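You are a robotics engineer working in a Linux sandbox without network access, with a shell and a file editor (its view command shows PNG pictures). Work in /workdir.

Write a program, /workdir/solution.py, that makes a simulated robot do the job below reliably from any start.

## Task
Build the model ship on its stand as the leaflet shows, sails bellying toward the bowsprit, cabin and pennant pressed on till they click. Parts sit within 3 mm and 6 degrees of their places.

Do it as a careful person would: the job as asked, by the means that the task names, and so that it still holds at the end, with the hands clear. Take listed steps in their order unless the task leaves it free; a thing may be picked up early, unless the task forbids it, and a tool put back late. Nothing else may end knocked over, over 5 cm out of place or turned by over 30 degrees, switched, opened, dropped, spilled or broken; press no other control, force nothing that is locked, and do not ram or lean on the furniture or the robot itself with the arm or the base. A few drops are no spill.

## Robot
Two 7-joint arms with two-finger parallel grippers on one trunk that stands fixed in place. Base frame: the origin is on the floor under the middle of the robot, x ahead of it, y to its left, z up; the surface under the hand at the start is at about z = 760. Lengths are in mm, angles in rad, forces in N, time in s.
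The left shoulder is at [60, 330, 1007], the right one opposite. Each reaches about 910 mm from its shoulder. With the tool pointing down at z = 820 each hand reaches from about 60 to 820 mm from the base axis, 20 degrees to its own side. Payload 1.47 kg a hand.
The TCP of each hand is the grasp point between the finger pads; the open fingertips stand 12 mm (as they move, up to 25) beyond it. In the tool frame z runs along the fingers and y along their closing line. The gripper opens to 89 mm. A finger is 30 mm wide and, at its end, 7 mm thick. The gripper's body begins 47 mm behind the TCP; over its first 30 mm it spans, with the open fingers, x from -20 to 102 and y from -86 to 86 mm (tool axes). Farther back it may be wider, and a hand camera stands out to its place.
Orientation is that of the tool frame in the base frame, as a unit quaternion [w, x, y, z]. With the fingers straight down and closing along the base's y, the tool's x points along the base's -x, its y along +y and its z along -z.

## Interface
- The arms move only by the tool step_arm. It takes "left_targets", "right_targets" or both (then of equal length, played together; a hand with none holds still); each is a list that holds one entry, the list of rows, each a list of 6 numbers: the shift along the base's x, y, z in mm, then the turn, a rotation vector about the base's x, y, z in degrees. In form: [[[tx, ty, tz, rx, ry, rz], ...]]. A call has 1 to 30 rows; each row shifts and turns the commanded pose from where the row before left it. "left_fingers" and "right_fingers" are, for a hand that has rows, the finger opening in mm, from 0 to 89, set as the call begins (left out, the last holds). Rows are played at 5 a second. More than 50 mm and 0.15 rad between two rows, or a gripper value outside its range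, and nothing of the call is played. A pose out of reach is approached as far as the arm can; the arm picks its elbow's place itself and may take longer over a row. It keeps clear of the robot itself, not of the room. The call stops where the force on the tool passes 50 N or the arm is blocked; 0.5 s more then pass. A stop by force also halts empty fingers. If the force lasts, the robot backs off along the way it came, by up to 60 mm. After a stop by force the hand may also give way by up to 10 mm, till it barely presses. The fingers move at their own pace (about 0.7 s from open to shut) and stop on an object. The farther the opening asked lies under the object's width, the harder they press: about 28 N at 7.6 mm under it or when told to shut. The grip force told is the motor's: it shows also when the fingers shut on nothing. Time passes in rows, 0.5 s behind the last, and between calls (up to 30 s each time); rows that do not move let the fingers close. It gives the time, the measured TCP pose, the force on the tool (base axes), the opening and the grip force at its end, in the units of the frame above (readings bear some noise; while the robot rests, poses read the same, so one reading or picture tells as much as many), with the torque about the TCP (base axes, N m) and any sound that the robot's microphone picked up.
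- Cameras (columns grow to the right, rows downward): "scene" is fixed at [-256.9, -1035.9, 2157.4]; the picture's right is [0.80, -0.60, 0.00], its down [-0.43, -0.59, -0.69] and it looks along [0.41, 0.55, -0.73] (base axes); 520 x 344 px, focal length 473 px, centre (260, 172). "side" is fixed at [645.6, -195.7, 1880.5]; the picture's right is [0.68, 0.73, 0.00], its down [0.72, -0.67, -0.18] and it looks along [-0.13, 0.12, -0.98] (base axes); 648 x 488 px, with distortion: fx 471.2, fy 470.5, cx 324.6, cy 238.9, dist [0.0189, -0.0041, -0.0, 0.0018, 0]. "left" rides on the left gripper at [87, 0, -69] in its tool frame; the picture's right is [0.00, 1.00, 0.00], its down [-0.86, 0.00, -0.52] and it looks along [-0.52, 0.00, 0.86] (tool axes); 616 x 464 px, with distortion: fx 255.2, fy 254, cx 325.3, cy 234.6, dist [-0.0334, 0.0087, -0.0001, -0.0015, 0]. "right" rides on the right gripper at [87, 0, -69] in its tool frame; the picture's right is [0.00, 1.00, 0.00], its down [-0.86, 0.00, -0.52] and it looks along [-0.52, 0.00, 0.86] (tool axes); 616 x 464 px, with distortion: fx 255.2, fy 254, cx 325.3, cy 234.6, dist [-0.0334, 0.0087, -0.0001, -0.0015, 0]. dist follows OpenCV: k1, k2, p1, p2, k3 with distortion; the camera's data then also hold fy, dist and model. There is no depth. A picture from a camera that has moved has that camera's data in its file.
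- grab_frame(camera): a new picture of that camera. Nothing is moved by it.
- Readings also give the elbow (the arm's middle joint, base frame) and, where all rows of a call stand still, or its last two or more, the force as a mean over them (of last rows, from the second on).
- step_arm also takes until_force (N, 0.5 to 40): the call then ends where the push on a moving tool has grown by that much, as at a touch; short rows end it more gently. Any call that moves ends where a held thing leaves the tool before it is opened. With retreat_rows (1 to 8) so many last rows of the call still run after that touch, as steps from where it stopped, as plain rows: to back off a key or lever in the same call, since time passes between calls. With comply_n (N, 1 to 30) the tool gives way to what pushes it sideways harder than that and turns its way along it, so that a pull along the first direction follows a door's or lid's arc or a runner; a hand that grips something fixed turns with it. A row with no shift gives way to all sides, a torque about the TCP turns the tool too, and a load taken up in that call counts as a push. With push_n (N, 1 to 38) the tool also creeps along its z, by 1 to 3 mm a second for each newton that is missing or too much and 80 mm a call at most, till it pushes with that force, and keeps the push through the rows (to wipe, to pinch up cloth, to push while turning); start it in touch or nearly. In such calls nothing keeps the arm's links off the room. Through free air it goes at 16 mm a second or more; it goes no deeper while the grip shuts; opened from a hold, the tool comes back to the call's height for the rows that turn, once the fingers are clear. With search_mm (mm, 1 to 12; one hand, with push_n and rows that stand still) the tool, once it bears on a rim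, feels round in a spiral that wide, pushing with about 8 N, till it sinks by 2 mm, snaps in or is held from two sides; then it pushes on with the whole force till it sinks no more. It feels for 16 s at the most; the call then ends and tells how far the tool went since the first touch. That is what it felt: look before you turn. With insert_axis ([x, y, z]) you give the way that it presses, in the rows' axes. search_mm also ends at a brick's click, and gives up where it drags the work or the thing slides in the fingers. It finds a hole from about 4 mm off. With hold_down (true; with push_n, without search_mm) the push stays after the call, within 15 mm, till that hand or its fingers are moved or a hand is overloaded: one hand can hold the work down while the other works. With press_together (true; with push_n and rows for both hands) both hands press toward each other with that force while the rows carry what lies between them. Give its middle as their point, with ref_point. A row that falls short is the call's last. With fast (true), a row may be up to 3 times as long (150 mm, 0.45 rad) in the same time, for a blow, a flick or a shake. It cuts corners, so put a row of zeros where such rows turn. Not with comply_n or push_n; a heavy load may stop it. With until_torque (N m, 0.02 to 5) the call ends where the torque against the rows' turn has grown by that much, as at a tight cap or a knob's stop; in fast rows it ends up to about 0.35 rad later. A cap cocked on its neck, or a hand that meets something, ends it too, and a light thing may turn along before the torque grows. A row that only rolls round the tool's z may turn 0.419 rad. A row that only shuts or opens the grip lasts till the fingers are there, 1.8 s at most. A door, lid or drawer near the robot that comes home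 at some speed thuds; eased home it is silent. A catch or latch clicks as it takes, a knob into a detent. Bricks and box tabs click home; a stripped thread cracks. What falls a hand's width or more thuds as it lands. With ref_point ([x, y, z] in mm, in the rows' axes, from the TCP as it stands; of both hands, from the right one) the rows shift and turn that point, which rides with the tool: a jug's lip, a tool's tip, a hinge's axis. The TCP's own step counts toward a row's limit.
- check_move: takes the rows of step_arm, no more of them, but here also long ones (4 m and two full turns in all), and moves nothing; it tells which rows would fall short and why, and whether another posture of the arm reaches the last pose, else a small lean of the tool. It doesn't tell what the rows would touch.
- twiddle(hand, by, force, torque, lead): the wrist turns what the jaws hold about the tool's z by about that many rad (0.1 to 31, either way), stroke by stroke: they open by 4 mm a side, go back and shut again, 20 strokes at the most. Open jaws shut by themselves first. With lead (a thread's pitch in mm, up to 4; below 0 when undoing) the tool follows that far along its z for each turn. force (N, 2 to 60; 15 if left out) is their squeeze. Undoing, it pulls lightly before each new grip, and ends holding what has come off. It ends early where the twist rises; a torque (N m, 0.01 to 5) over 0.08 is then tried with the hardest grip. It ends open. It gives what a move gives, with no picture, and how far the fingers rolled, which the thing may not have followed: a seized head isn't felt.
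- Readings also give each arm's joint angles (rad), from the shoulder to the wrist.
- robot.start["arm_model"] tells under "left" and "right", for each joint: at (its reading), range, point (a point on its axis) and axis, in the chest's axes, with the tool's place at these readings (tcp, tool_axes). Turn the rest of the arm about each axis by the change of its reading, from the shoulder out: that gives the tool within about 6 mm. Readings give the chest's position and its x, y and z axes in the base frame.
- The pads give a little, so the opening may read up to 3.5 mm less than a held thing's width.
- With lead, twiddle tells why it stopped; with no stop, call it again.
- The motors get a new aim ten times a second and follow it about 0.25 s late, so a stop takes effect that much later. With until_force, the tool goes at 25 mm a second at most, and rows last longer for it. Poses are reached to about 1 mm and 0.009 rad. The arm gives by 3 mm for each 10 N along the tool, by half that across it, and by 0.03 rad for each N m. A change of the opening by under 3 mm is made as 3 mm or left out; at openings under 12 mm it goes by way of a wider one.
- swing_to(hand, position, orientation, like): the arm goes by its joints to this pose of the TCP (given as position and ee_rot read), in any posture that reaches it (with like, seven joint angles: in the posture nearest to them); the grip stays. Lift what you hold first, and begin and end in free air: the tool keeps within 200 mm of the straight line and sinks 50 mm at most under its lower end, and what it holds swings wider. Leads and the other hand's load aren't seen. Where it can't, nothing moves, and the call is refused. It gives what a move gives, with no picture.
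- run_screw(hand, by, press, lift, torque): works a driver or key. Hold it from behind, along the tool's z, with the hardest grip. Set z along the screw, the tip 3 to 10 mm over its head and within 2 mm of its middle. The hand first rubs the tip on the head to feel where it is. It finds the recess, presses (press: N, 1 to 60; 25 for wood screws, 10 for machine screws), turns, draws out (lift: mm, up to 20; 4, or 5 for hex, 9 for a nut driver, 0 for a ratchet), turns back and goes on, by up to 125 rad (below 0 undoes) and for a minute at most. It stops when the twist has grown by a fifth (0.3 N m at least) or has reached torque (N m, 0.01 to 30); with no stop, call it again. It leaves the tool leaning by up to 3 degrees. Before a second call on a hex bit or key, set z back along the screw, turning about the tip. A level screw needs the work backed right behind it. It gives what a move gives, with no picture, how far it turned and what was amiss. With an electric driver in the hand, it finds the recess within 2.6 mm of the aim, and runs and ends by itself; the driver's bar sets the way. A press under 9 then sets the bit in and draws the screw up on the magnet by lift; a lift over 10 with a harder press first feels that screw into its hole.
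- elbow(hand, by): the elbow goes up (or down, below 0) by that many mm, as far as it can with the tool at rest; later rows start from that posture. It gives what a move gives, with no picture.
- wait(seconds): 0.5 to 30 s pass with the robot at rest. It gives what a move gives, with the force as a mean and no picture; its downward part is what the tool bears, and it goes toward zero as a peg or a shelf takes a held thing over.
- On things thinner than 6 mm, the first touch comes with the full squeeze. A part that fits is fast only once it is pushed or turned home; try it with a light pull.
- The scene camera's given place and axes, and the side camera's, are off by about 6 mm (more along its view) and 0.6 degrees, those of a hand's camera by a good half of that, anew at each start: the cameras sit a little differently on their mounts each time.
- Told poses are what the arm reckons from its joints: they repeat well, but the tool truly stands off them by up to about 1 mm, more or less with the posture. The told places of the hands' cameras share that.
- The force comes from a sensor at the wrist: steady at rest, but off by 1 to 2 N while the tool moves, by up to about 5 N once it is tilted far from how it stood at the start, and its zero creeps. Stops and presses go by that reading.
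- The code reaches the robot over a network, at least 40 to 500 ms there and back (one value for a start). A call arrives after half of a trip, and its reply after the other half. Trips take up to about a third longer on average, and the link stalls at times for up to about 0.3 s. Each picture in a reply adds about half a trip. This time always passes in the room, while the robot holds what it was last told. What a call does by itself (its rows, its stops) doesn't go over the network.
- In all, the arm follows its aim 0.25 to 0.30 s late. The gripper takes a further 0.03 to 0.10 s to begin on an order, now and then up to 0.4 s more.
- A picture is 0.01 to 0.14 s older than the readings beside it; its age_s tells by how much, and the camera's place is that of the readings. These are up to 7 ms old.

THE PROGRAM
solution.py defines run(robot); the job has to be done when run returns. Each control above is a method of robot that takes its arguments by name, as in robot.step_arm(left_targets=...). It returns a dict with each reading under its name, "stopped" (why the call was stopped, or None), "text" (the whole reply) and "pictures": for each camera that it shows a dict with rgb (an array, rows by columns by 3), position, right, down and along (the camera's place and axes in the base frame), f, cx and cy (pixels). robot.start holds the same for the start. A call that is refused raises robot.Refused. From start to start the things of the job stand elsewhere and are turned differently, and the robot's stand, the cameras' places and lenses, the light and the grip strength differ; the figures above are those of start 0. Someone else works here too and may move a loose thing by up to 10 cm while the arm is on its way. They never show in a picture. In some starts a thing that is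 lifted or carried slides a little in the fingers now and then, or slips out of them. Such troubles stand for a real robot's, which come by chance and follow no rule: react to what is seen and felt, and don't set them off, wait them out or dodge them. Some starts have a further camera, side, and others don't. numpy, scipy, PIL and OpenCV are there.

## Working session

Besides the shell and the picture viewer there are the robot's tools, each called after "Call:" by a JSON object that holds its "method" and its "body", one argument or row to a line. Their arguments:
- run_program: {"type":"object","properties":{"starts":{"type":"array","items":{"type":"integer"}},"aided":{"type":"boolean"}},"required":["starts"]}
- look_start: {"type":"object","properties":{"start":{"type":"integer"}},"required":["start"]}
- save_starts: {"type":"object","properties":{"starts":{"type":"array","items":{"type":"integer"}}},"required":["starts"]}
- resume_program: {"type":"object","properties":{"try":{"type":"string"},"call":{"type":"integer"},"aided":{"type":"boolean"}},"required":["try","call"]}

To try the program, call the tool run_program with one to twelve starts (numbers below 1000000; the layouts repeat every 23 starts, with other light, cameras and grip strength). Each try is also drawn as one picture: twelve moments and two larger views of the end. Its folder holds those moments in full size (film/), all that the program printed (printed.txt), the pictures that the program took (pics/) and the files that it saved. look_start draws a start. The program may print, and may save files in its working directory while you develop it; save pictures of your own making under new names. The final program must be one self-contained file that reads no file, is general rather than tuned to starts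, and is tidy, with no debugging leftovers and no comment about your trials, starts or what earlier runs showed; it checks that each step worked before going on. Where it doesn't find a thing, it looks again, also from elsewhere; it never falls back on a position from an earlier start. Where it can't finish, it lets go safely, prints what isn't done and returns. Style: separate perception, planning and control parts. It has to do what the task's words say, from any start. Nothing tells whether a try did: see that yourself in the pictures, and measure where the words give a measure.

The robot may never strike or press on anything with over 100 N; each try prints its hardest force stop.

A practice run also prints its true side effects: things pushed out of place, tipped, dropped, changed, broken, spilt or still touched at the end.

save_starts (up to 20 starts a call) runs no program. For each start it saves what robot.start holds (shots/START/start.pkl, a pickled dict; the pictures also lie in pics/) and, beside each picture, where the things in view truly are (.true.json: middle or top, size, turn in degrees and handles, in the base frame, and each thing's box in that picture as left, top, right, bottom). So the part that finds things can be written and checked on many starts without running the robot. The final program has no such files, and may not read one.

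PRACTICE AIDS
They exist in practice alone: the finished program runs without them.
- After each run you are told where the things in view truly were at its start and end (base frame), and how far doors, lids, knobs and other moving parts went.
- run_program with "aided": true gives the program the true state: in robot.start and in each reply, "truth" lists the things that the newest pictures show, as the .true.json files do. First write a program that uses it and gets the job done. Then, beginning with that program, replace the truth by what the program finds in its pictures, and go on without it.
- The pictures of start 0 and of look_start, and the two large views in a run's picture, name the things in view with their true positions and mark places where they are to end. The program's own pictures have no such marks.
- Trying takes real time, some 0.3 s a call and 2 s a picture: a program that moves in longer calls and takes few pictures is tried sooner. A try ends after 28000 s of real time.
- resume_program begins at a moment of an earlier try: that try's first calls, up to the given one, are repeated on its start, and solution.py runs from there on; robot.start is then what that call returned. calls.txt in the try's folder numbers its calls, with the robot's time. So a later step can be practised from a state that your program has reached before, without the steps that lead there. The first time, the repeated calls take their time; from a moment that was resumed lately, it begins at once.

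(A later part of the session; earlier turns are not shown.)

View /workdir/v/a.png

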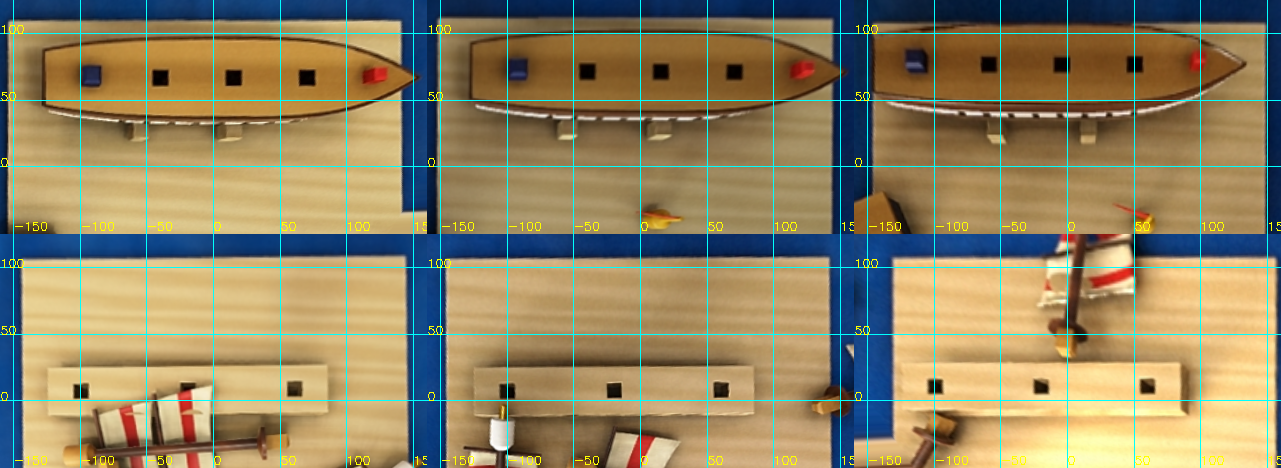

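```bash
cd /workdir && ls && wc -l src/*.py && cat build.sh && cat src/a_geometry.py src/b_shapes.py
```

```text
__pycache__
build.sh
calib_sift.py
data.py
dev_base.py
dev_tail.py
dv.py
exp1.py
kin.py
label.py
label0.py
lib.py
m1.py
mkscene.py
mock.py
mount0.pkl
pal.py
pics
rs.py
runs
shots
solution.py
src
src_013
start0
t1.py
t10.py
t11.py
t12.py
t13.py
t14.py
t15.py
t16.py
t2.py
t3.py
t4.py
t5.py
t6.py
t7.py
t8.py
t9.py
truth.py
tune.py
v
vw.py
   215 src/a_geometry.py
   163 src/b_shapes.py
   301 src/c_vision.py
   153 src/c_vision2.py
   267 src/c_vision3.py
   591 src/d_planning.py
   114 src/e_control.py
   464 src/f_job.py
  2268 total
#!/bin/bash
cd /workdir; cat src/*.py > solution.py; for f in "$@"; do cat $f >> solution.py; done; python3 -m py_compile solution.py && wc -l solution.py
"""Builds the model ship on its stand with two arms and their hand cameras.

Parts of this file: geometry, the shapes of the things, perception, planning, control, the job.
Lengths are in mm, forces in N. A pose is a 4x4 matrix.
"""
import itertools
from collections import Counter
from contextlib import suppress
from dataclasses import dataclass, replace
from functools import cached_property, lru_cache

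import cv2
import numpy as np
from scipy.spatial import ConvexHull
from scipy.spatial.transform import Rotation

# ======================================================================================
# Geometry
# ======================================================================================

X, Y, Z = np.eye(3)
HANDS = ("left", "right")


def pose_of(axes=None, place=(0, 0, 0)):
    pose = np.eye(4)
    if axes is not None:
        pose[:3, :3] = axes
    pose[:3, 3] = place
    return pose


def shift(x=0.0, y=0.0, z=0.0):
    return pose_of(place=(x, y, z))


def turn(axis, degrees):
    return pose_of(Rotation.from_rotvec(np.asarray(axis) * np.radians(degrees)).as_matrix())


def inverse(pose):
    return pose_of(pose[:3, :3].T, -pose[:3, :3].T @ pose[:3, 3])


def carry(pose, points):
    return np.asarray(points) @ pose[:3, :3].T + pose[:3, 3]


def motion(step, pivot=(0, 0, 0)):
    """The pose that turns by step[3:] (rad) about the pivot and shifts by step[:3]."""
    axes = Rotation.from_rotvec(step[3:]).as_matrix()
    return pose_of(axes, step[:3] + pivot - axes @ pivot)


def step_between(start, end):
    """Shift of the origin and rotation vector (rad) that lead from one pose to another."""
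    spin = Rotation.from_matrix(end[:3, :3] @ start[:3, :3].T).as_rotvec()
    return np.r_[end[:3, 3] - start[:3, 3], spin]


def gap_between(start, end):
    """Distance and angle (degrees) between two poses."""
    step = step_between(start, end)
    return np.linalg.norm(step[:3]), np.degrees(np.linalg.norm(step[3:]))


def blend(start, end, share):
    return motion(step_between(start, end) * share, start[:3, 3]) @ start


def heading(pose):
    return np.degrees(np.arctan2(pose[1, 0], pose[0, 0]))


def lean(pose):
    return np.degrees(np.arccos(np.clip(pose[2, 2], -1, 1)))


def unit(vectors):
    return vectors / np.maximum(np.linalg.norm(vectors, axis=-1, keepdims=True), 1e-9)


def box(*spans):
    """Corner points of a box; each span is its limits, or half its size about zero."""
    return np.array(list(itertools.product(*[(-s, s) if np.isscalar(s) else s for s in spans])), float)


def lathe(profile, at=(0, 0, 0), sides=20):
    """Corner points of a turned body; the profile lists (height, radius)."""
    angles = np.arange(sides) * 2 * np.pi / sides
    grow = 2 / (1 + np.cos(np.pi / sides))
    return at + np.array([(grow * r * np.cos(a), grow * r * np.sin(a), z)
                          for z, r in profile for a in angles])


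def rod(start, end, start_radius, end_radius=None):
    along = np.subtract(end, start)
    axes = Rotation.align_vectors([along], [Z])[0].as_matrix()
    profile = [(0, start_radius), (np.linalg.norm(along), end_radius or start_radius)]
    return lathe(profile, sides=10) @ axes.T + start


@dataclass
class Piece:
    """A convex piece of one colour; exact tells from 0 to 1 how far its outline can be relied on."""
    name: str
    colour: str
    points: np.ndarray
    exact: float = 1.0


class Shape:
    """A rigid thing made of convex pieces."""

    def __init__(self, pieces):
        self.pieces = pieces
        planes, self.first_plane, ends, sides, owner = [], [], [], [], []
        for index, piece in enumerate(pieces):
            hull = ConvexHull(piece.points)
            _, kept, face = np.unique(hull.equations.round(4), axis=0,
                                      return_index=True, return_inverse=True)
            face = face.ravel() + len(planes)
            self.first_plane.append(len(planes))
            planes.extend(hull.equations[kept])
            for one, corners in enumerate(hull.simplices):
                for corner, other in enumerate(hull.neighbors[one]):
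                    if one < other and face[one] != face[other]:
                        ends.append(piece.points[np.delete(corners, corner)])
                        sides.append((face[one], face[other]))
                        owner.append(index)
        self.planes = np.array(planes, np.float32)
        self.edge_ends, self.edge_sides, self.edge_piece = map(np.array, (ends, sides, owner))
        self.exact = np.array([piece.exact for piece in pieces])
        self.corners = np.vstack([piece.points for piece in pieces])
        self.centre = (self.corners.min(0) + self.corners.max(0)) / 2
        self.half_size = self.corners.max(0) - self.centre
        self.radius = np.linalg.norm(self.corners - self.centre, axis=1).max()
        low, high = (np.array([end(piece.points, 0) for piece in pieces], np.float32) for end in (np.min, np.max))
        self.piece_centres, self.piece_halves = (low + high) / 2, (high - low) / 2

    def cast(self, origin, rays):
        """For rays from one origin: how far each goes till it hits, and which piece it hits."""
        reach = np.full(len(rays), np.inf)
        piece = np.zeros(len(rays), int)
        near = np.linalg.norm(np.cross(unit(rays), self.centre - origin), axis=1) < self.radius
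        if near.any():
            slope = rays[near].astype(np.float32) @ self.planes[:, :3].T
            slope[np.abs(slope) < 1e-9] = 1e-9
            cross = -(self.planes @ np.r_[origin, 1]).astype(np.float32) / slope
            enter = np.maximum.reduceat(np.where(slope < 0, cross, -np.inf), self.first_plane, axis=1)
            leave = np.minimum.reduceat(np.where(slope > 0, cross, np.inf), self.first_plane, axis=1)
            enter[(enter > leave) | (enter <= 0)] = np.inf
            reach[near], piece[near] = enter.min(1), enter.argmin(1)
        return reach, piece

    def distance(self, points):
        """How far points are from the thing at least; below zero inside it."""
        height = np.asarray(points, np.float32) @ self.planes[:, :3].T + self.planes[:, 3]
        return np.maximum.reduceat(height, self.first_plane, axis=1).min(1)

    @cached_property
    def wire(self):
        """Points along all edges."""
        spacing = max(2.0, self.radius / 45)
        points = np.vstack([np.linspace(start, end, int(np.linalg.norm(end - start) / spacing) + 2)
                            for start, end in self.edge_ends])
        thinned = np.unique((points / spacing).round(), axis=0, return_index=True)[1]
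        return np.vstack([points[thinned], self.corners[ConvexHull(self.corners).vertices]])

    def nearest(self, points, limit):
        """How near the points come to the thing, as far as that is under the limit."""
        points = points[(np.abs(points - self.centre) < self.half_size + limit).all(1)].astype(np.float32)
        outside = np.maximum(np.abs(points[:, None] - self.piece_centres) - self.piece_halves, 0)
        boxed = np.sqrt((outside ** 2).sum(-1))
        near = (boxed < limit).any(1)
        if not near.any():
            return limit
        height = np.maximum.reduceat(points[near] @ self.planes[:, :3].T + self.planes[:, 3], self.first_plane, axis=1)
        return min(np.where(height > 0, np.maximum(height, boxed[near]), height).min(), limit)

    def outline(self, eye, spacing):
        """Points on the pieces' silhouettes as seen from the eye, a given angle apart.

        Gives the points, the outward normals of the planes through the eye that touch the
        pieces there, and the pieces.
        """
        facing = self.planes @ np.r_[eye, 1] > 0
        chosen = (facing[self.edge_sides[:, 0]] != facing[self.edge_sides[:, 1]]) & (self.exact[self.edge_piece] > 0)
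        start, end = self.edge_ends[chosen].transpose(1, 0, 2)
        normal = np.cross(unit(start - eye), unit(end - eye))
        total = np.r_[0, np.cumsum(np.linalg.norm(normal, axis=1) + 1e-12)]
        at = np.arange(spacing / 2, total[-1], spacing)
        edge = np.searchsorted(total, at) - 1
        share = (at - total[edge]) / np.diff(total)[edge]
        outward = self.planes[self.edge_sides[chosen], :3].sum(1)
        normal = unit(normal) * np.sign((normal * outward).sum(1))[:, None]
        points = start[edge] + share[:, None] * (end - start)[edge]
        return points, normal[edge], self.edge_piece[chosen][edge]

    def skin(self, spacing):
        """Points all over the outer surface, with their normals and pieces."""
        random = np.random.default_rng(0)
        points, normals, owner = [], [], []
        for index, piece in enumerate(self.pieces):
            hull = ConvexHull(piece.points)
            corners = piece.points[hull.simplices]
            area = np.linalg.norm(np.cross(corners[:, 1] - corners[:, 0], corners[:, 2] - corners[:, 0]), axis=1)
            count = int(np.ceil(hull.area / spacing ** 2))
            face = random.choice(len(area), count, p=area / area.sum())
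            points.append(np.einsum("nc,ncd->nd", random.dirichlet(np.ones(3), count), corners[face]))
            normals.append(hull.equations[face, :3])
            owner.append(np.full(count, index))
        points, normals, owner = map(np.concatenate, (points, normals, owner))
        outer = self.distance(points + 0.3 * normals) > 0
        return points[outer], normals[outer], owner[outer]


# ======================================================================================
# The shapes of the things
# ======================================================================================

OPEN = 89.0
TABLE = 760.0
BOARD = TABLE + 9
KEEL = 35.04
DECK = 44.46
BRACE = -25.18
STUDS = {"cabin": -94.27, "bowsprit": 91.75}
MAST_HOLES = {"tall mast": 1.71, "middle mast": 50.69, "short mast": -47.24}
MAST_HEIGHTS = {"tall mast": 183.10, "middle mast": 148.02, "short mast": 113.13}
# Each sail: the height and half length of its yard, and the height of its foot.
SAILS = {"tall mast": [(73.77, 43.82, 37.98), (115.44, 35.80, 79.65), (157.05, 27.81, 121.33)],
         "middle mast": [(77.12, 40.74, 37.99), (122.06, 32.70, 82.99)],
         "short mast": [(87.13, 37.78, 38.15)]}
# Half the hull's beam at the deck, from stern to bow.
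DECK_LINE = np.array([(-125, 18.65), (-100, 22.38), (-70, 25.11), (-40, 26.24), (0, 26.51), (30, 26.31),
                      (50, 25.19), (70, 22.43), (90, 17.31), (110, 8.72), (125, 0.51)])


def post(half, base, tip, chamfer):
    """A square post with a chamfered tip."""
    shoulder = tip - np.sign(tip - base) * chamfer
    return np.vstack([box(half, half, (base, shoulder)), box(half - chamfer, half - chamfer, (tip,))])


def sheet(corners, half):
    return np.vstack([np.add(corners, half * Y), np.add(corners, -half * Y)])


def stand_shape():
    slab = 18.57
    pieces = [Piece("slab", "white", box(99.51, 41.97, (0, slab))),
              Piece("plate", "brass", box(40, (-42.9, -42), (3, 15)), 0)]
    for x, radius in ((-45.15, 2.82), (40.03, 4.31)):
        foot, waist, flange, top = 10.58, (26.35, 5.49), 10.39, 48.23
        for name, profile in (("foot", [(slab, foot), (22.28, foot), waist]),
                              ("flange", [waist, (34.68, flange), (KEEL, flange)]),
                              ("pin", [(KEEL, radius), (top - 2, radius), (top, radius - 1.5)])):
            pieces.append(Piece(name, "brass", lathe(profile, (x, 0, 0))))
    return Shape(pieces)


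def hull_ring(z, inset=0.0):
    """The hull's outline at a height."""
    length = np.interp(z, (0, 11, 26, 45), (0.81, 0.89, 0.96, 1))
    beam = np.interp(z, (0, 11, 26, 34, 45), (0.4, 0.72, 0.94, 0.99, 1))
    x, y = (DECK_LINE * (length, beam)).T
    x, y = np.clip(x, x[0] + inset, x[-1] - 2 * inset), np.maximum(y - inset * np.hypot(1, np.gradient(y, x)), 0)
    return np.c_[np.r_[x, x], np.r_[y, -y], np.full(2 * len(x), z)]


def hull_shape():
    bands = (("red", 0, 11), ("brown", 11, 26), ("white", 26, 34), ("brown", 34, DECK))
    pieces = [Piece("side", colour, np.vstack([hull_ring(low), hull_ring(high)]), 0) for colour, low, high in bands]
    deck = hull_ring(DECK, 0.85)
    pieces.append(Piece("deck", "oak", np.vstack([deck - 0.1 * Z, deck + 0.02 * Z])))
    hole = 5.26
    pieces += [Piece("hole", "black", box(hole, hole, 0.05) + (x, 0, DECK)) for x in MAST_HOLES.values()]
    pieces += [Piece("stud", "navy", post(6.02, 0, 8.16, 1.80) + (STUDS["cabin"], 0, DECK)),
               Piece("stud", "red", post(4.03, 0, 9.50, 1.40) + (STUDS["bowsprit"], 0, DECK))]
    return Shape(pieces)


def cabin_shape():
    eaves, wall, pitch = 21.76, 20.86, 12.97
    pieces = [Piece("walls", "navy", box(21.74, wall, (0, eaves))),
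              Piece("roof", "oak", box(23.57, 22.34, (eaves, 25.87))),
              Piece("socket", "black", box(6, 6, 0.05), 0)]
    window = box(4.36, wall + 0.2, (7.99, 17.39))
    return Shape(pieces + [Piece("window", "yellow", window + place * pitch * X) for place in (-1, 0, 1)])


def bowsprit_shape():
    spar_end, head, stay_end = (59.60, 0, 29.59), (7.83, 0, 59.43), (58.94, 0, 30.60)
    return Shape([Piece("block", "red", box((-11, 16.56), 8.84, (0, 16.48))),
                  Piece("spar", "brown", rod((12, 0, 9.93), spar_end, 3.02, 1.69)),
                  Piece("staff", "brown", rod((7.72, 0, 16), head, 0.62)),
                  Piece("stay", "brown", rod(stay_end, head, 0.70)),
                  Piece("jib", "cream", sheet([(58, 0, 31), (15, 0, 58), (18, 0, 18)], 0.4), 0)])


def pennant_shape():
    cap, staff, neck = 7.42, 1.69, 18.13
    flag = sheet([(1, 0, 25.42), (1, 0, 39.03), (30.11, 0, 32.63)], 0.17)
    return Shape([Piece("cap", "yellow", lathe([(0, cap), (13.23, cap), (neck, staff)])),
                  Piece("staff", "yellow", lathe([(neck - 1, staff), (39.34, staff)], sides=10)),
                  Piece("flag", "red", carry(turn(Z, 4), flag))])


def sail_pieces(top, half, foot):
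    """A sail under its yard as flat patches: three across, and three down with the stripe between."""
    drops = (0, 0.38, 0.63, 1)
    pieces = []
    for band, column in itertools.product(range(3), range(3)):
        across, drop = box(np.linspace(-1, 1, 4)[column:column + 2], drops[band:band + 2]).T
        belly = 6.50 + 12.92 * (1 - 0.61 * across ** 2) * np.sin(2.47 * drop)
        width = across * (half - 4.32 + 6.48 * drop)
        height = top - 1.54 + drop * (foot + 4.08 * (1 - across ** 2) - top)
        patch = np.c_[belly, width, height]
        pieces.append(Piece("sail", "red" if band == 1 else "cream", np.vstack([patch, patch + 0.3 * X]), 0.3))
    return pieces


def mast_shape(name):
    top, knob, collar = MAST_HEIGHTS[name], 8.00, 12.05
    knob_profile = [(top - 22.12, 3.90), (top - 17.95, knob), (top - 1, knob), (top, knob - 0.8)]
    pieces = [Piece("peg", "oak", post(5.05, 0, -16.85, 2.15)),
              Piece("collar", "brown", lathe([(0, collar), (2.82, collar), (5.34, 5)])),
              Piece("shaft", "brown", lathe([(5, 3.82), (top - 21, 3.16)])),
              Piece("knob", "white" if name == "tall mast" else "oak", lathe(knob_profile))]
    if name == "tall mast":
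        pin, tip = 2.85, top + 9.89
        pieces.append(Piece("pin", "brass", lathe([(top, pin), (tip - 1.5, pin), (tip, pin - 1)], sides=12)))
    rigging = []
    for height, half, foot in SAILS[name]:
        yard = rod(-half * Y, half * Y, 1.59) + (5.71, 0, height)
        rigging += [Piece("yard", "brown", yard)] + sail_pieces(height, half, foot)
    for piece in rigging:
        piece.points = carry(turn(Z, BRACE), piece.points)
    return Shape(pieces + rigging)


def board_shape():
    return Shape([Piece("board", "wood", box(154.39, 118.64, (0, BOARD - TABLE)))])


def fingertip(opening):
    """How far the fingertips stand beyond the TCP."""
    return np.sqrt(52 ** 2 - ((opening - 21) / 2) ** 2) - 27.3


@lru_cache(maxsize=None)
def gripper_shape(opening):
    tip, half = fingertip(opening), opening / 2
    pieces = [Piece("body", "white", np.vstack([box((-22, 28), 51, (-47,)), box(37, 51, (-80, -150))]), 0),
              Piece("plug", "black", box((-55, -30), 17, (-112, -78)), 0),
              Piece("camera", "black", np.vstack([box((73, 106), 15, (-95, -66)), box((37,), 15, (-125, -105))]), 0),
              Piece("wrist", "white", lathe([(-285, 40), (-150, 40)], sides=8), 0)]
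    pad = np.vstack([box(15, (half + 1.5, half + 8.00), (tip - 39, tip - 1.06)), box(13.90, (half,), (tip - 38, tip - 1.44))])
    back = box(6.69, (half + 6, half + 15.15), (tip - 45, tip - 9.61))
    knuckle = box(10, (half + 4, half + 20), (tip - 56, tip - 40))
    link = np.vstack([box(8, (half + 4, half + 20), (tip - 45,)), box(8, (10, 52 + 0.37 * opening), (-65, -42))])
    for side in (-1, 1):
        pieces += [Piece(name, "black", points * (1, side, 1), float(name in ("pad", "back")))
                   for name, points in (("pad", pad), ("back", back), ("knuckle", knuckle), ("link", link))]
    return Shape(pieces)


SHAPES = {"stand": stand_shape(), "hull": hull_shape(), "cabin": cabin_shape(), "bowsprit": bowsprit_shape(),
          "pennant": pennant_shape(), "board": board_shape(), **{name: mast_shape(name) for name in MAST_HOLES}}


# The parts in the leaflet's order: what each one goes onto, its pose there, and how deep it engages.
ORDER = ("stand", "hull", "cabin", "bowsprit", "tall mast", "short mast", "middle mast", "pennant")
BASES = {**dict.fromkeys(ORDER[2:], "hull"), "hull": "stand", "pennant": "tall mast"}
SEATS = {"hull": shift(z=KEEL), "pennant": shift(z=MAST_HEIGHTS["tall mast"]),
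         **{name: shift(x, 0, DECK) for name, x in {**STUDS, **MAST_HOLES}.items()}}
DEPTHS = {"stand": 0.0, "hull": 13.2, "cabin": 8.2, "bowsprit": 9.5, "pennant": 9.9, **dict.fromkeys(MAST_HOLES, 16.9)}
```

```bash
cd /workdir && cat src/c_vision.py src/c_vision2.py
```

```text
# ======================================================================================
# Perception
# ======================================================================================

# For each colour: a dim and a bright shade of it, and how far its two colour ratios stray.
PALETTE = {"white": ((153, 151, 151), (235, 240, 242), (0.07, 0.09)),
           "wood": ((128, 106, 71), (207, 187, 141), (0.05, 0.06)),
           "cloth": ((9, 40, 91), (18, 73, 151), (0.15, 0.07)),
           "oak": ((120, 80, 35), (200, 155, 80), (0.06, 0.10)),
           "brown": ((46, 24, 15), (103, 69, 55), (0.12, 0.13)),
           "red": ((130, 22, 16), (215, 54, 49), (0.21, 0.11)),
           "navy": ((15, 13, 21), (42, 46, 84), (0.10, 0.19)),
           "black": ((5, 2, 1), (38, 36, 35), (0.14, 0.10)),
           "yellow": ((119, 77, 13), (223, 187, 52), (0.09, 0.24)),
           "brass": ((93, 56, 5), (175, 133, 34), (0.08, 0.21)),
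           "cream": ((120, 103, 78), (215, 208, 184), (0.07, 0.09))}
COLOURS = list(PALETTE)
UNKNOWN = len(COLOURS)


def tone(rgb):
    """Brightness and two colour ratios, as logarithms, with the camera's soft highlights undone."""
    rgb = np.minimum(np.asarray(rgb, np.float32), 255)
    red, green, blue = np.moveaxis(np.log((rgb + 12) / np.sqrt(275 - rgb)), -1, 0)
    return np.stack([(red + green + blue) / 3, red - green, blue - green], -1)


DIM, BRIGHT = (tone([entry[k] for entry in PALETTE.values()]) for k in (0, 1))
RATIO_STRAY = np.array([entry[2] for entry in PALETTE.values()], np.float32)


def unlikeness(rgb, codes):
    """How many usual strays (squared) shades are off the colours with these codes."""
    off, half = tone(rgb) - (DIM + BRIGHT)[codes] / 2, (BRIGHT - DIM)[codes] / 2
    level = off[..., :1] / half[..., :1]
    ratios = (off - level.clip(-1.5, 1.5) * half)[..., 1:] / RATIO_STRAY[codes]
    return level[..., 0] ** 2 + (ratios ** 2).sum(-1)


def colour_codes(shape):
    return np.array([COLOURS.index(piece.colour) for piece in shape.pieces])


class Camera:
    """A hand's camera, with what has been learnt about its seat and its colour cast."""

    def __init__(self, hand, picture, tool):
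        self.hand, self.focal = hand, picture["f"]
        self.centre, self.size = np.array([picture["cx"], picture["cy"]]), picture["rgb"].shape[1::-1]
        lens, plain = (np.array([[self.focal, 0, picture["cx"]], [0, fy, picture["cy"]], [0, 0, 1]])
                       for fy in (picture.get("fy", self.focal), self.focal))
        self.maps = cv2.initUndistortRectifyMap(lens, np.array(picture.get("dist", [0.0] * 5)), None, plain,
                                                self.size, cv2.CV_32FC1)
        axes = Rotation.from_matrix(np.c_[picture["right"], picture["down"], picture["along"]]).as_matrix()
        self.seat = inverse(tool) @ pose_of(axes, picture["position"])
        self.error = np.zeros(6)
        self.certainty = np.diag(1 / np.array([3.0] * 3 + [0.006] * 3) ** 2)
        self.gain = np.ones(3)

    def balance(self, views):
        """Sets the colour gain so that cloth and boards get their usual colours."""
        spots = box(np.arange(430, 760, 12), np.arange(-600, 600, 12), (TABLE,))
        shades = []
        for view in views:
            pixels = view.pixels(carry(inverse(view.eye()), spots))
            shades.append(view.sample(pixels[None, view.covers(pixels, 20)])[0])
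        shades = np.vstack(shades)[:, None]
        ground = [COLOURS.index(colour) for colour in ("cloth", "wood", "white")]
        for step in (0.1, 0.03, 0.01):
            gains = self.gain * np.exp(step * box(range(-3, 4), (0,), range(-3, 4)))
            likeness = [np.log(((1 + unlikeness(shades * gain, ground) / 8) ** -4).sum(1) + 0.01).sum() for gain in gains]
            self.gain = gains[np.argmax(likeness)]


class View:
    """A picture without distortion, and where both hands were when it was taken."""

    def __init__(self, camera, rgb, tools, openings):
        self.camera, self.hand, self.tools, self.openings = camera, camera.hand, tools, openings
        self.focal, self.centre, self.size = camera.focal, camera.centre, camera.size
        self.image = cv2.remap(np.asarray(rgb, np.float32), *camera.maps, cv2.INTER_CUBIC,
                               borderMode=cv2.BORDER_REPLICATE).clip(0, 255)
        self.stray = np.zeros(6)

    def tool(self, hand):
        """A tool's pose; the camera's own one with the arm's stray from its reading."""
        return self.tools[hand] @ motion(self.stray) if hand == self.hand else self.tools[hand]

    def eye(self):
        return self.tool(self.hand) @ self.camera.seat @ motion(self.camera.error)

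    def pixels(self, points):
        """Where points of the camera's frame show."""
        return self.centre + self.focal * points[..., :2] / np.maximum(points[..., 2:], 1)

    def rays(self, pixels):
        return np.c_[(pixels - self.centre) / self.focal, np.ones(len(pixels))]

    def covers(self, pixels, margin):
        return ((pixels > margin) & (pixels < np.array(self.size) - 1 - margin)).all(-1)

    def sample(self, pixels):
        return cv2.remap(self.image, pixels.astype(np.float32), None, cv2.INTER_LINEAR,
                         borderMode=cv2.BORDER_REPLICATE)


@dataclass(eq=False)
class Body:
    """A thing at a pose: in the room, or in the tool frame of the hand that holds it."""
    shape: Shape
    pose: np.ndarray
    hand: str = None

    def seen_from(self, view):
        return inverse(view.eye()) @ (view.tool(self.hand) @ self.pose if self.hand else self.pose)


def first_hits(view, bodies, pixels):
    """Depth, body and piece that the rays through these pixels meet first."""
    rays = view.rays(pixels)
    depth = np.full(len(rays), np.inf)
    owner, piece = np.full(len(rays), -1), np.zeros(len(rays), int)
    for index, body in enumerate(bodies):
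        eye = inverse(body.seen_from(view))
        reach, hit = body.shape.cast(eye[:3, 3], rays @ eye[:3, :3].T)
        nearer = reach < depth
        depth[nearer], owner[nearer], piece[nearer] = reach[nearer], index, hit[nearer]
    return depth, owner, piece


class Outline:
    """The colour borders that a body should show in a view, and the borders found near them."""

    def __init__(self, view, body, others, spacing=3.0):
        self.view, self.body = view, body
        seen = body.seen_from(view)
        points, normals, pieces = body.shape.outline(inverse(seen)[:3, 3], spacing / view.focal)
        near = carry(seen, points)
        normals = unit((normals @ seen[:3, :3].T)[:, :2])
        pixels = view.pixels(near)
        keep = (near[:, 2] > 20) & view.covers(pixels, 4)
        points, normals, pieces, pixels, depth = (a[keep] for a in (points, normals, pieces, pixels, near[:, 2]))
        bodies = [body] + others
        hits = first_hits(view, bodies, np.vstack([pixels + side * normals for side in (-0.3, 1.2, -2.5)]))
        depths, owners, hit_pieces = (a.reshape(3, -1) for a in hits)
        beyond, exact = np.full(len(points), UNKNOWN), np.zeros(len(points), bool)
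        for index, other in enumerate(bodies):
            here = owners[1] == index
            beyond[here] = colour_codes(other.shape)[hit_pieces[1, here]]
            exact[here] = other.shape.exact[hit_pieces[1, here]] == 1
        inside = colour_codes(body.shape)[pieces]
        hidden = ((depths < depth - 3) & (owners != 0))[1:].any(0)
        keep = (owners[0] == 0) & (hit_pieces[0] == pieces) & (beyond != inside) & ~hidden
        self.points, self.normals, self.pieces, self.inside, self.beyond = (
            a[keep] for a in (points, normals, pieces, inside, np.where(exact, beyond, UNKNOWN)))
        self.targets = pixels[keep]
        self.trust = np.zeros(keep.sum())

    def match(self, span):
        """Looks across each border point, up to span pixels, for the border that suits best."""
        view = self.view
        if not len(self.points):
            return
        pixels = view.pixels(carry(self.body.seen_from(view), self.points))
        steps = np.arange(-span - 2, span + 2.1, 0.5)
        line = pixels[:, None] + steps[:, None] * self.normals[:, None]
        along = (self.normals[:, ::-1] * (-1, 1))[:, None]
        rgb = sum(view.sample(line + side * along) for side in (-1, 0, 1)) * view.camera.gain / 3
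        rise = np.linalg.norm(rgb[:, 2:] - rgb[:, :-2], axis=-1)[:, 2:-2]
        before, slope, after = rise[:, :-2], rise[:, 1:-1], rise[:, 2:]
        inner, outer = rgb[:, 1:-7], rgb[:, 7:-1]
        contrast = np.linalg.norm(inner - outer, axis=-1) / (np.linalg.norm(inner + outer, axis=-1) / 2 + 40)
        shades = (1, 2.5) if self.body.hand else (1,)
        own, own_outer = (np.min([unlikeness(side * shade, self.inside[:, None]) + shade - 1 for shade in shades], 0)
                          for side in (inner, outer))
        beyond = np.minimum(self.beyond, UNKNOWN - 1)[:, None]
        other = np.where(self.beyond[:, None] < UNKNOWN, unlikeness(outer, beyond), 0)
        suits = (1 + own / 25) ** -2 * (1 + other / 40) ** -1 / (1 + np.exp(np.clip((own - own_outer) / 3 - 1, -9, 9)))
        score = (slope > before) * (slope >= after) * suits * contrast ** 2 / (contrast ** 2 + 0.12 ** 2)
        rows = np.arange(len(score))
        best = (score * np.exp(-(steps[4:-4] / span) ** 2)).argmax(1)
        bend = np.maximum((2 * slope - before - after)[rows, best], 1e-6)
        offset = steps[4:-4][best] + np.clip(0.25 * (after - before)[rows, best] / bend, -0.25, 0.25)
        self.targets = pixels + offset[:, None] * self.normals
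        self.trust = score[rows, best]

    def misses(self):
        """How far the found borders are from the model's (pixels), the points as the camera sees them,
        and how a point's move changes its miss."""
        near = carry(self.body.seen_from(self.view), self.points)
        miss = ((self.targets - self.view.pixels(near)) * self.normals).sum(1)
        pull = np.c_[self.normals, -(self.normals * near[:, :2]).sum(1) / near[:, 2]] * self.view.focal / near[:, 2:]
        return miss, near, pull

    def agreement(self):
        """For each border point, from 0 to 1: whether the picture shows it where the model has it."""
        return np.minimum(2 * self.trust, 1) * np.exp(-(self.misses()[0] / 1.5) ** 2)


def leverage(points, pull, frame, pivot=(0, 0, 0)):
    """How the misses change with a motion in a frame, about a pivot of that frame."""
    return np.c_[pull @ frame[:3, :3], np.cross(points - carry(frame, pivot), pull) @ frame[:3, :3]]


@dataclass
class Slack:
    """How far a body may be off its believed pose: shifts (mm) and turns (degrees) about a pivot."""
    shifts: tuple
    turns: tuple
    pivot: np.ndarray = None

    def weights(self):
        return 1 / np.r_[np.broadcast_to(self.shifts, 3), np.radians(np.broadcast_to(self.turns, 3))] ** 2


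ARM_STRAY = Slack(0.5, 0.06)


def gripper(opening):
    return gripper_shape(OPEN if opening > OPEN - 1 else round(max(opening, 0) * 2) / 2)


def hands_in(view):
    return [Body(gripper(view.openings[hand]), np.eye(4), hand) for hand in HANDS]


def fit(views, movable, scenery=(), spans=(9, 6, 4, 3, 2), calibrate=False):
    """Moves bodies till their outlines lie on the borders in the views.

    movable maps each body to its slack. The arm's stray in each view is found along with them,
    and with calibrate the cameras' seats too. Gives the outlines as they end.
    """
    bodies = list(movable)
    cameras = list({view.hand: view.camera for view in views}.values()) if calibrate else []
    slot = {id(item): slice(6 * i, 6 * i + 6) for i, item in enumerate(bodies + list(views) + cameras)}
    size = 6 * len(slot)
    pivots = {body: carry(body.pose, body.shape.centre) if slack.pivot is None else slack.pivot
              for body, slack in movable.items()}
    prior, moved = np.zeros((size, size)), np.zeros(size)
    for item, weights in ([(body, np.diag(movable[body].weights())) for body in bodies]
                          + [(view, np.diag(ARM_STRAY.weights())) for view in views]
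                          + [(camera, camera.certainty) for camera in cameras]):
        prior[slot[id(item)], slot[id(item)]] = weights
    for view in views:
        view.stray = np.zeros(6)
    for span in spans:
        outlines = []
        for view in views:
            present = bodies + list(scenery) + hands_in(view)
            measured = bodies + [body for body in present[-2:] if calibrate and body.hand == view.hand]
            outlines += [Outline(view, body, [other for other in present if other is not body]) for body in measured]
        for outline in outlines:
            outline.match(span)
        for _ in range(3):
            system, goal = prior.copy(), -prior @ moved
            for outline in outlines:
                view, body = outline.view, outline.body
                miss, points, pull = outline.misses()
                rows = np.zeros((len(miss), size))
                room = inverse(view.eye())
                if body in movable:
                    frame = room @ view.tool(body.hand) if body.hand else room
                    rows[:, slot[id(body)]] = leverage(points, pull, frame, pivots[body] + moved[slot[id(body)]][:3])
                if body.hand != view.hand:
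                    rows[:, slot[id(view)]] = -leverage(points, pull, room @ view.tool(view.hand))
                if calibrate:
                    rows[:, slot[id(view.camera)]] = -leverage(points, pull, np.eye(4))
                weight = outline.trust * body.shape.exact[outline.pieces] / (1 + (miss / (0.3 * span)) ** 2) ** 2 / (0.35 * span) ** 2
                if body not in movable:
                    weight /= len(views)
                system += rows.T @ (rows * weight[:, None])
                goal += rows.T @ (miss * weight)
            step = np.linalg.solve(system, goal)
            for body in bodies:
                body.pose = motion(step[slot[id(body)]], pivots[body] + moved[slot[id(body)]][:3]) @ body.pose
            for view in views:
                view.stray = view.stray + step[slot[id(view)]]
            for camera in cameras:
                camera.error = camera.error + step[slot[id(camera)]]
            moved += step
    for camera in cameras:
        camera.certainty = np.linalg.inv(np.linalg.inv(system)[slot[id(camera)], slot[id(camera)]])
    return outlines


def agreement(outlines):
    """The share of the outlines' points that the pictures bear out, and how many there are."""
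    points = np.concatenate([outline.agreement() for outline in outlines] + [[]])
    return points.sum() / (len(points) + 5), len(points)


def calibrate_on_fingers(camera, views):
    """Finds how a camera sits on its hand from where its open fingers show."""
    unsure, trials = camera.certainty, []
    for start in itertools.product((-4, 0, 4), (-4, 0, 4), (-7, 0, 7)):
        camera.error, camera.certainty = np.r_[start, 0.0, 0.0, 0.0], unsure
        trials.append((agreement(fit(views[:2], {}, spans=(8, 5, 3), calibrate=True))[0], camera.error))
    camera.error, camera.certainty = max(trials, key=lambda trial: trial[0])[1] * (1, 1, 1, 0, 0, 0), unsure
    fit(views, {}, spans=(5, 3, 2), calibrate=True)


def colour_evidence(view, known, patch):
    """For each pixel of the halved picture and each colour: how much it speaks for that colour.

    Colours count little where they spread much wider than patch (mm), and pixels that the
    hands or known things account for speak for nothing.
    """
    levels = np.arange(4, 256, 8, dtype=np.float32)
    shades = np.stack(np.meshgrid(levels, levels, levels, indexing="ij"), -1)[..., None, :]
    likeness = (1 + unlikeness(shades * view.camera.gain, np.arange(UNKNOWN)) / 8) ** -4
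    ground = np.isin(COLOURS, ("wood", "cloth", "white"))
    rivals = (likeness * ground).sum(-1, keepdims=True) - likeness * ground + 0.02
    table = (likeness / (likeness + rivals)).astype(np.float32)
    half = (view.size[0] // 2, view.size[1] // 2)
    shares = table[tuple(np.moveaxis(view.image.astype(np.uint8) // 8, -1, 0))]
    shares = shares.reshape(half[1], 2, half[0], 2, -1).mean((1, 3))
    width = int(2 * patch * view.focal / max(view.eye()[2, 3] - TABLE, 100)) | 1
    evidence = shares - np.maximum(cv2.blur(shares, (width, width)), 0.25)
    filled = np.zeros((UNKNOWN + 1,) + half[::-1], np.uint8)
    for body in known + hands_in(view):
        for piece in body.shape.pieces:
            points = carry(body.seen_from(view), piece.points)
            if points[:, 2].min() > 10:
                layer = filled[UNKNOWN if body.hand else COLOURS.index(piece.colour)]
                cv2.fillConvexPoly(layer, cv2.convexHull((view.pixels(points) / 2).astype(np.int32)), 1)
    explained = (np.moveaxis(filled[:UNKNOWN], 0, -1) * shares).max(-1) > 0.3
    evidence[explained | (filled[UNKNOWN] > 0)] = -0.05
    return evidence


class Probes:
    """Points on a shape, spread evenly over its colours, at which pictures are asked for those colours."""

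    def __init__(self, shape, count=120):
        points, normals, pieces = shape.skin(shape.radius / 40)
        codes = colour_codes(shape)[pieces]
        weight = np.bincount(codes)[codes] ** -0.6 * np.maximum(shape.exact[pieces], 0.3)
        chosen = np.random.default_rng(0).choice(len(points), count, replace=False, p=weight / weight.sum())
        self.points, self.normals, self.codes = points[chosen], normals[chosen], codes[chosen]
        self.ways = unit(np.array([way for way in itertools.product((-1, 0, 1), repeat=3) if any(way)], float))
        self.shown = np.array([shape.cast(shape.centre + 400 * way, self.points - shape.centre - 400 * way)[0] > 0.995
                               for way in self.ways]) & (self.ways @ self.normals.T > 0.15)

    def score(self, axes, places, views, maps, count):
        total, seen = np.zeros(len(axes)), np.zeros(len(axes))
        points, codes = self.points[:count].T.astype(np.float32), self.codes[:count]
        for view, evidence in zip(views, maps):
            room = inverse(view.eye())
            turned, origins = room[:3, :3] @ axes, carry(room, places)
            here = np.flatnonzero((origins[:, 2] > 30) & view.covers(view.pixels(origins), -100))
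            turned, origins = turned[here].astype(np.float32), origins[here].astype(np.float32)
            near = (turned.reshape(-1, 3) @ points).reshape(len(here), 3, count) + origins[..., None]
            scale = np.float32(view.focal / 2) / np.maximum(near[:, 2], 1)
            column, row = ((near[:, k] * scale + np.float32(view.centre[k] / 2 + 0.25)).astype(np.int32) for k in (0, 1))
            height, width = evidence.shape[:2]
            shown = self.shown[(-np.einsum("nij,ni->nj", turned, origins) @ self.ways.T).argmax(1), :count]
            inside = (column >= 0) & (column < width) & (row >= 0) & (row < height)
            found = evidence[row.clip(0, height - 1), column.clip(0, width - 1), codes]
            total[here] += (found * (shown & inside)).sum(1) / (shown.sum(1) + 0.1 * count)
            seen[here] += (shown & inside).sum(1) / (shown.sum(1) + 1)
        return total / (seen + 0.7)


def random_attitudes(random, count, rest, wobble):
    """Orientations near a resting one, at any heading; wobble is how far they stray (degrees)."""
    spin = Rotation.from_rotvec(np.outer(random.uniform(-np.pi, np.pi, count), Z))
    stray = Rotation.from_rotvec(random.normal(size=(count, 3)) * np.radians(wobble) * (1, 1, 0))
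    return (spin * stray).as_matrix() @ rest[:3, :3]


def distinct(axes, places, scores, count, apart=10.0):
    """The indices of the best poses that differ from each other."""
    chosen = []
    for index in np.argsort(-scores)[:600]:
        same = ((np.linalg.norm(places[chosen] - places[index], axis=1) < apart)
                & ((axes[chosen] * axes[index]).sum((1, 2)) > 2.8))
        if not same.any() and len(chosen) < count:
            chosen.append(index)
    return chosen


@dataclass
class Habit:
    """How a thing tends to lie about: its telling colours, the size of their patches, its resting
    attitudes, each with its wobble (degrees), and the heights of its lowest point."""
    colours: tuple
    patch: float
    rests: list
    heights: tuple = (TABLE - 1, BOARD + 3)


def within(points, region, margin=0.0):
    return ((points[..., :2] > np.subtract(region[0], margin)) & (points[..., :2] < np.add(region[1], margin))).all(-1)


def search(views, shape, habit, region, known=(), tries=120000, count=8):
    """The poses at which a thing's colours suit the views best; region is two corners about its middle."""
    random = np.random.default_rng(1)
    probes = Probes(shape)
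    sharp = [colour_evidence(view, list(known), habit.patch) for view in views]
    soft = [cv2.GaussianBlur(cv2.dilate(evidence, np.ones((3, 3))), (0, 0), 1) for evidence in sharp]
    rim = shape.corners[ConvexHull(shape.corners).vertices]
    all_axes, all_places = [np.zeros((0, 3, 3))], [np.zeros((0, 3))]
    share = tries // (len(views) * len(habit.colours) * len(habit.rests))
    for (view, evidence), colour in itertools.product(zip(views, sharp), habit.colours):
        eye, code = view.eye(), COLOURS.index(colour)
        rows, columns = np.nonzero(evidence[..., code] > 0.2)
        rays = view.rays(2.0 * np.c_[columns, rows] + 0.5) @ eye[:3, :3].T
        down = rays[:, 2] < -0.2
        ground = eye[:3, 3] + rays[down] * (BOARD + 20 - eye[2, 3]) / rays[down, 2:]
        rays = rays[down][within(ground, region, shape.radius)]
        for rest, wobble in habit.rests if len(rays) else ():
            axes = random_attitudes(random, share, rest, wobble)
            arm = np.einsum("nij,nj->ni", axes, random.choice(probes.points[probes.codes == code], share))
            height = random.uniform(*habit.heights, share) - (axes[:, 2] @ rim.T).min(1) + arm[:, 2]
            ray = random.choice(rays, share)
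            all_axes.append(axes)
            all_places.append(eye[:3, 3] + ray * ((height - eye[2, 3]) / ray[:, 2])[:, None] - arm)
    axes, places = np.vstack(all_axes), np.vstack(all_places)
    allowed = within(places + axes @ shape.centre, region)
    if not allowed.any():
        return []
    axes, places = axes[allowed], places[allowed]
    chosen = distinct(axes, places + axes @ shape.centre, probes.score(axes, places, views, soft, 50), 40)
    axes, places = axes[chosen], places[chosen]
    tilt = min(1.0, max(wobble for _, wobble in habit.rests) / 5)
    for size in (6, 5, 4, 3, 3, 2.5, 2, 1.5, 1.5, 1):
        jitter = random.normal(size=(len(axes), 60, 6)) * size * random.uniform(0, 1, (len(axes), 60, 1))
        jitter[:, 0] = 0
        spin = jitter[..., 3:] * (tilt, tilt, 1) / np.minimum(shape.radius, 40)
        new_axes = Rotation.from_rotvec(spin.reshape(-1, 3)).as_matrix() @ np.repeat(axes, 60, 0)
        middles = (places + axes @ shape.centre)[:, None] + jitter[..., :3]
        new_places = middles.reshape(-1, 3) - new_axes @ shape.centre
        lowest = new_places[:, 2] + (new_axes[:, 2] @ rim.T).min(1)
        new_places[:, 2] += lowest.clip(*habit.heights) - lowest
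        scores = probes.score(new_axes, new_places, views, soft if size > 3 else sharp, len(probes.points))
        best = scores.reshape(-1, 60).argmax(1) + 60 * np.arange(len(axes))
        axes, places, scores = new_axes[best], new_places[best], scores[best]
    middles = places + axes @ shape.centre
    return [(pose_of(axes[i], places[i]), scores[i])
            for i in distinct(axes, middles, scores, count) if within(middles[i], region, 10)]


UPRIGHT = np.eye(4)
SAILS_DOWN = turn(Y, 90) @ turn(Z, -BRACE)
ON_ITS_SIDE = [(turn(Y, 90) @ turn(Z, spin), 12) for spin in (-90, 90, 180)]
HABITS = {"stand": Habit(("brass",), 150, [(UPRIGHT, 0)], (TABLE, TABLE)),
          "hull": Habit(("oak",), 100, [(UPRIGHT, 0)], (BOARD, BOARD)),
          "cabin": Habit(("oak", "navy"), 50, [(UPRIGHT, 6)]),
          "bowsprit": Habit(("red",), 25, [(UPRIGHT, 4)]),
          "pennant": Habit(("yellow", "red"), 20, [(UPRIGHT, 0), (UPRIGHT, 4)] + ON_ITS_SIDE),
          **{name: Habit(("brown",), 20, [(SAILS_DOWN, 12)], (TABLE - 6, BOARD + 20)) for name in MAST_HOLES}}
```

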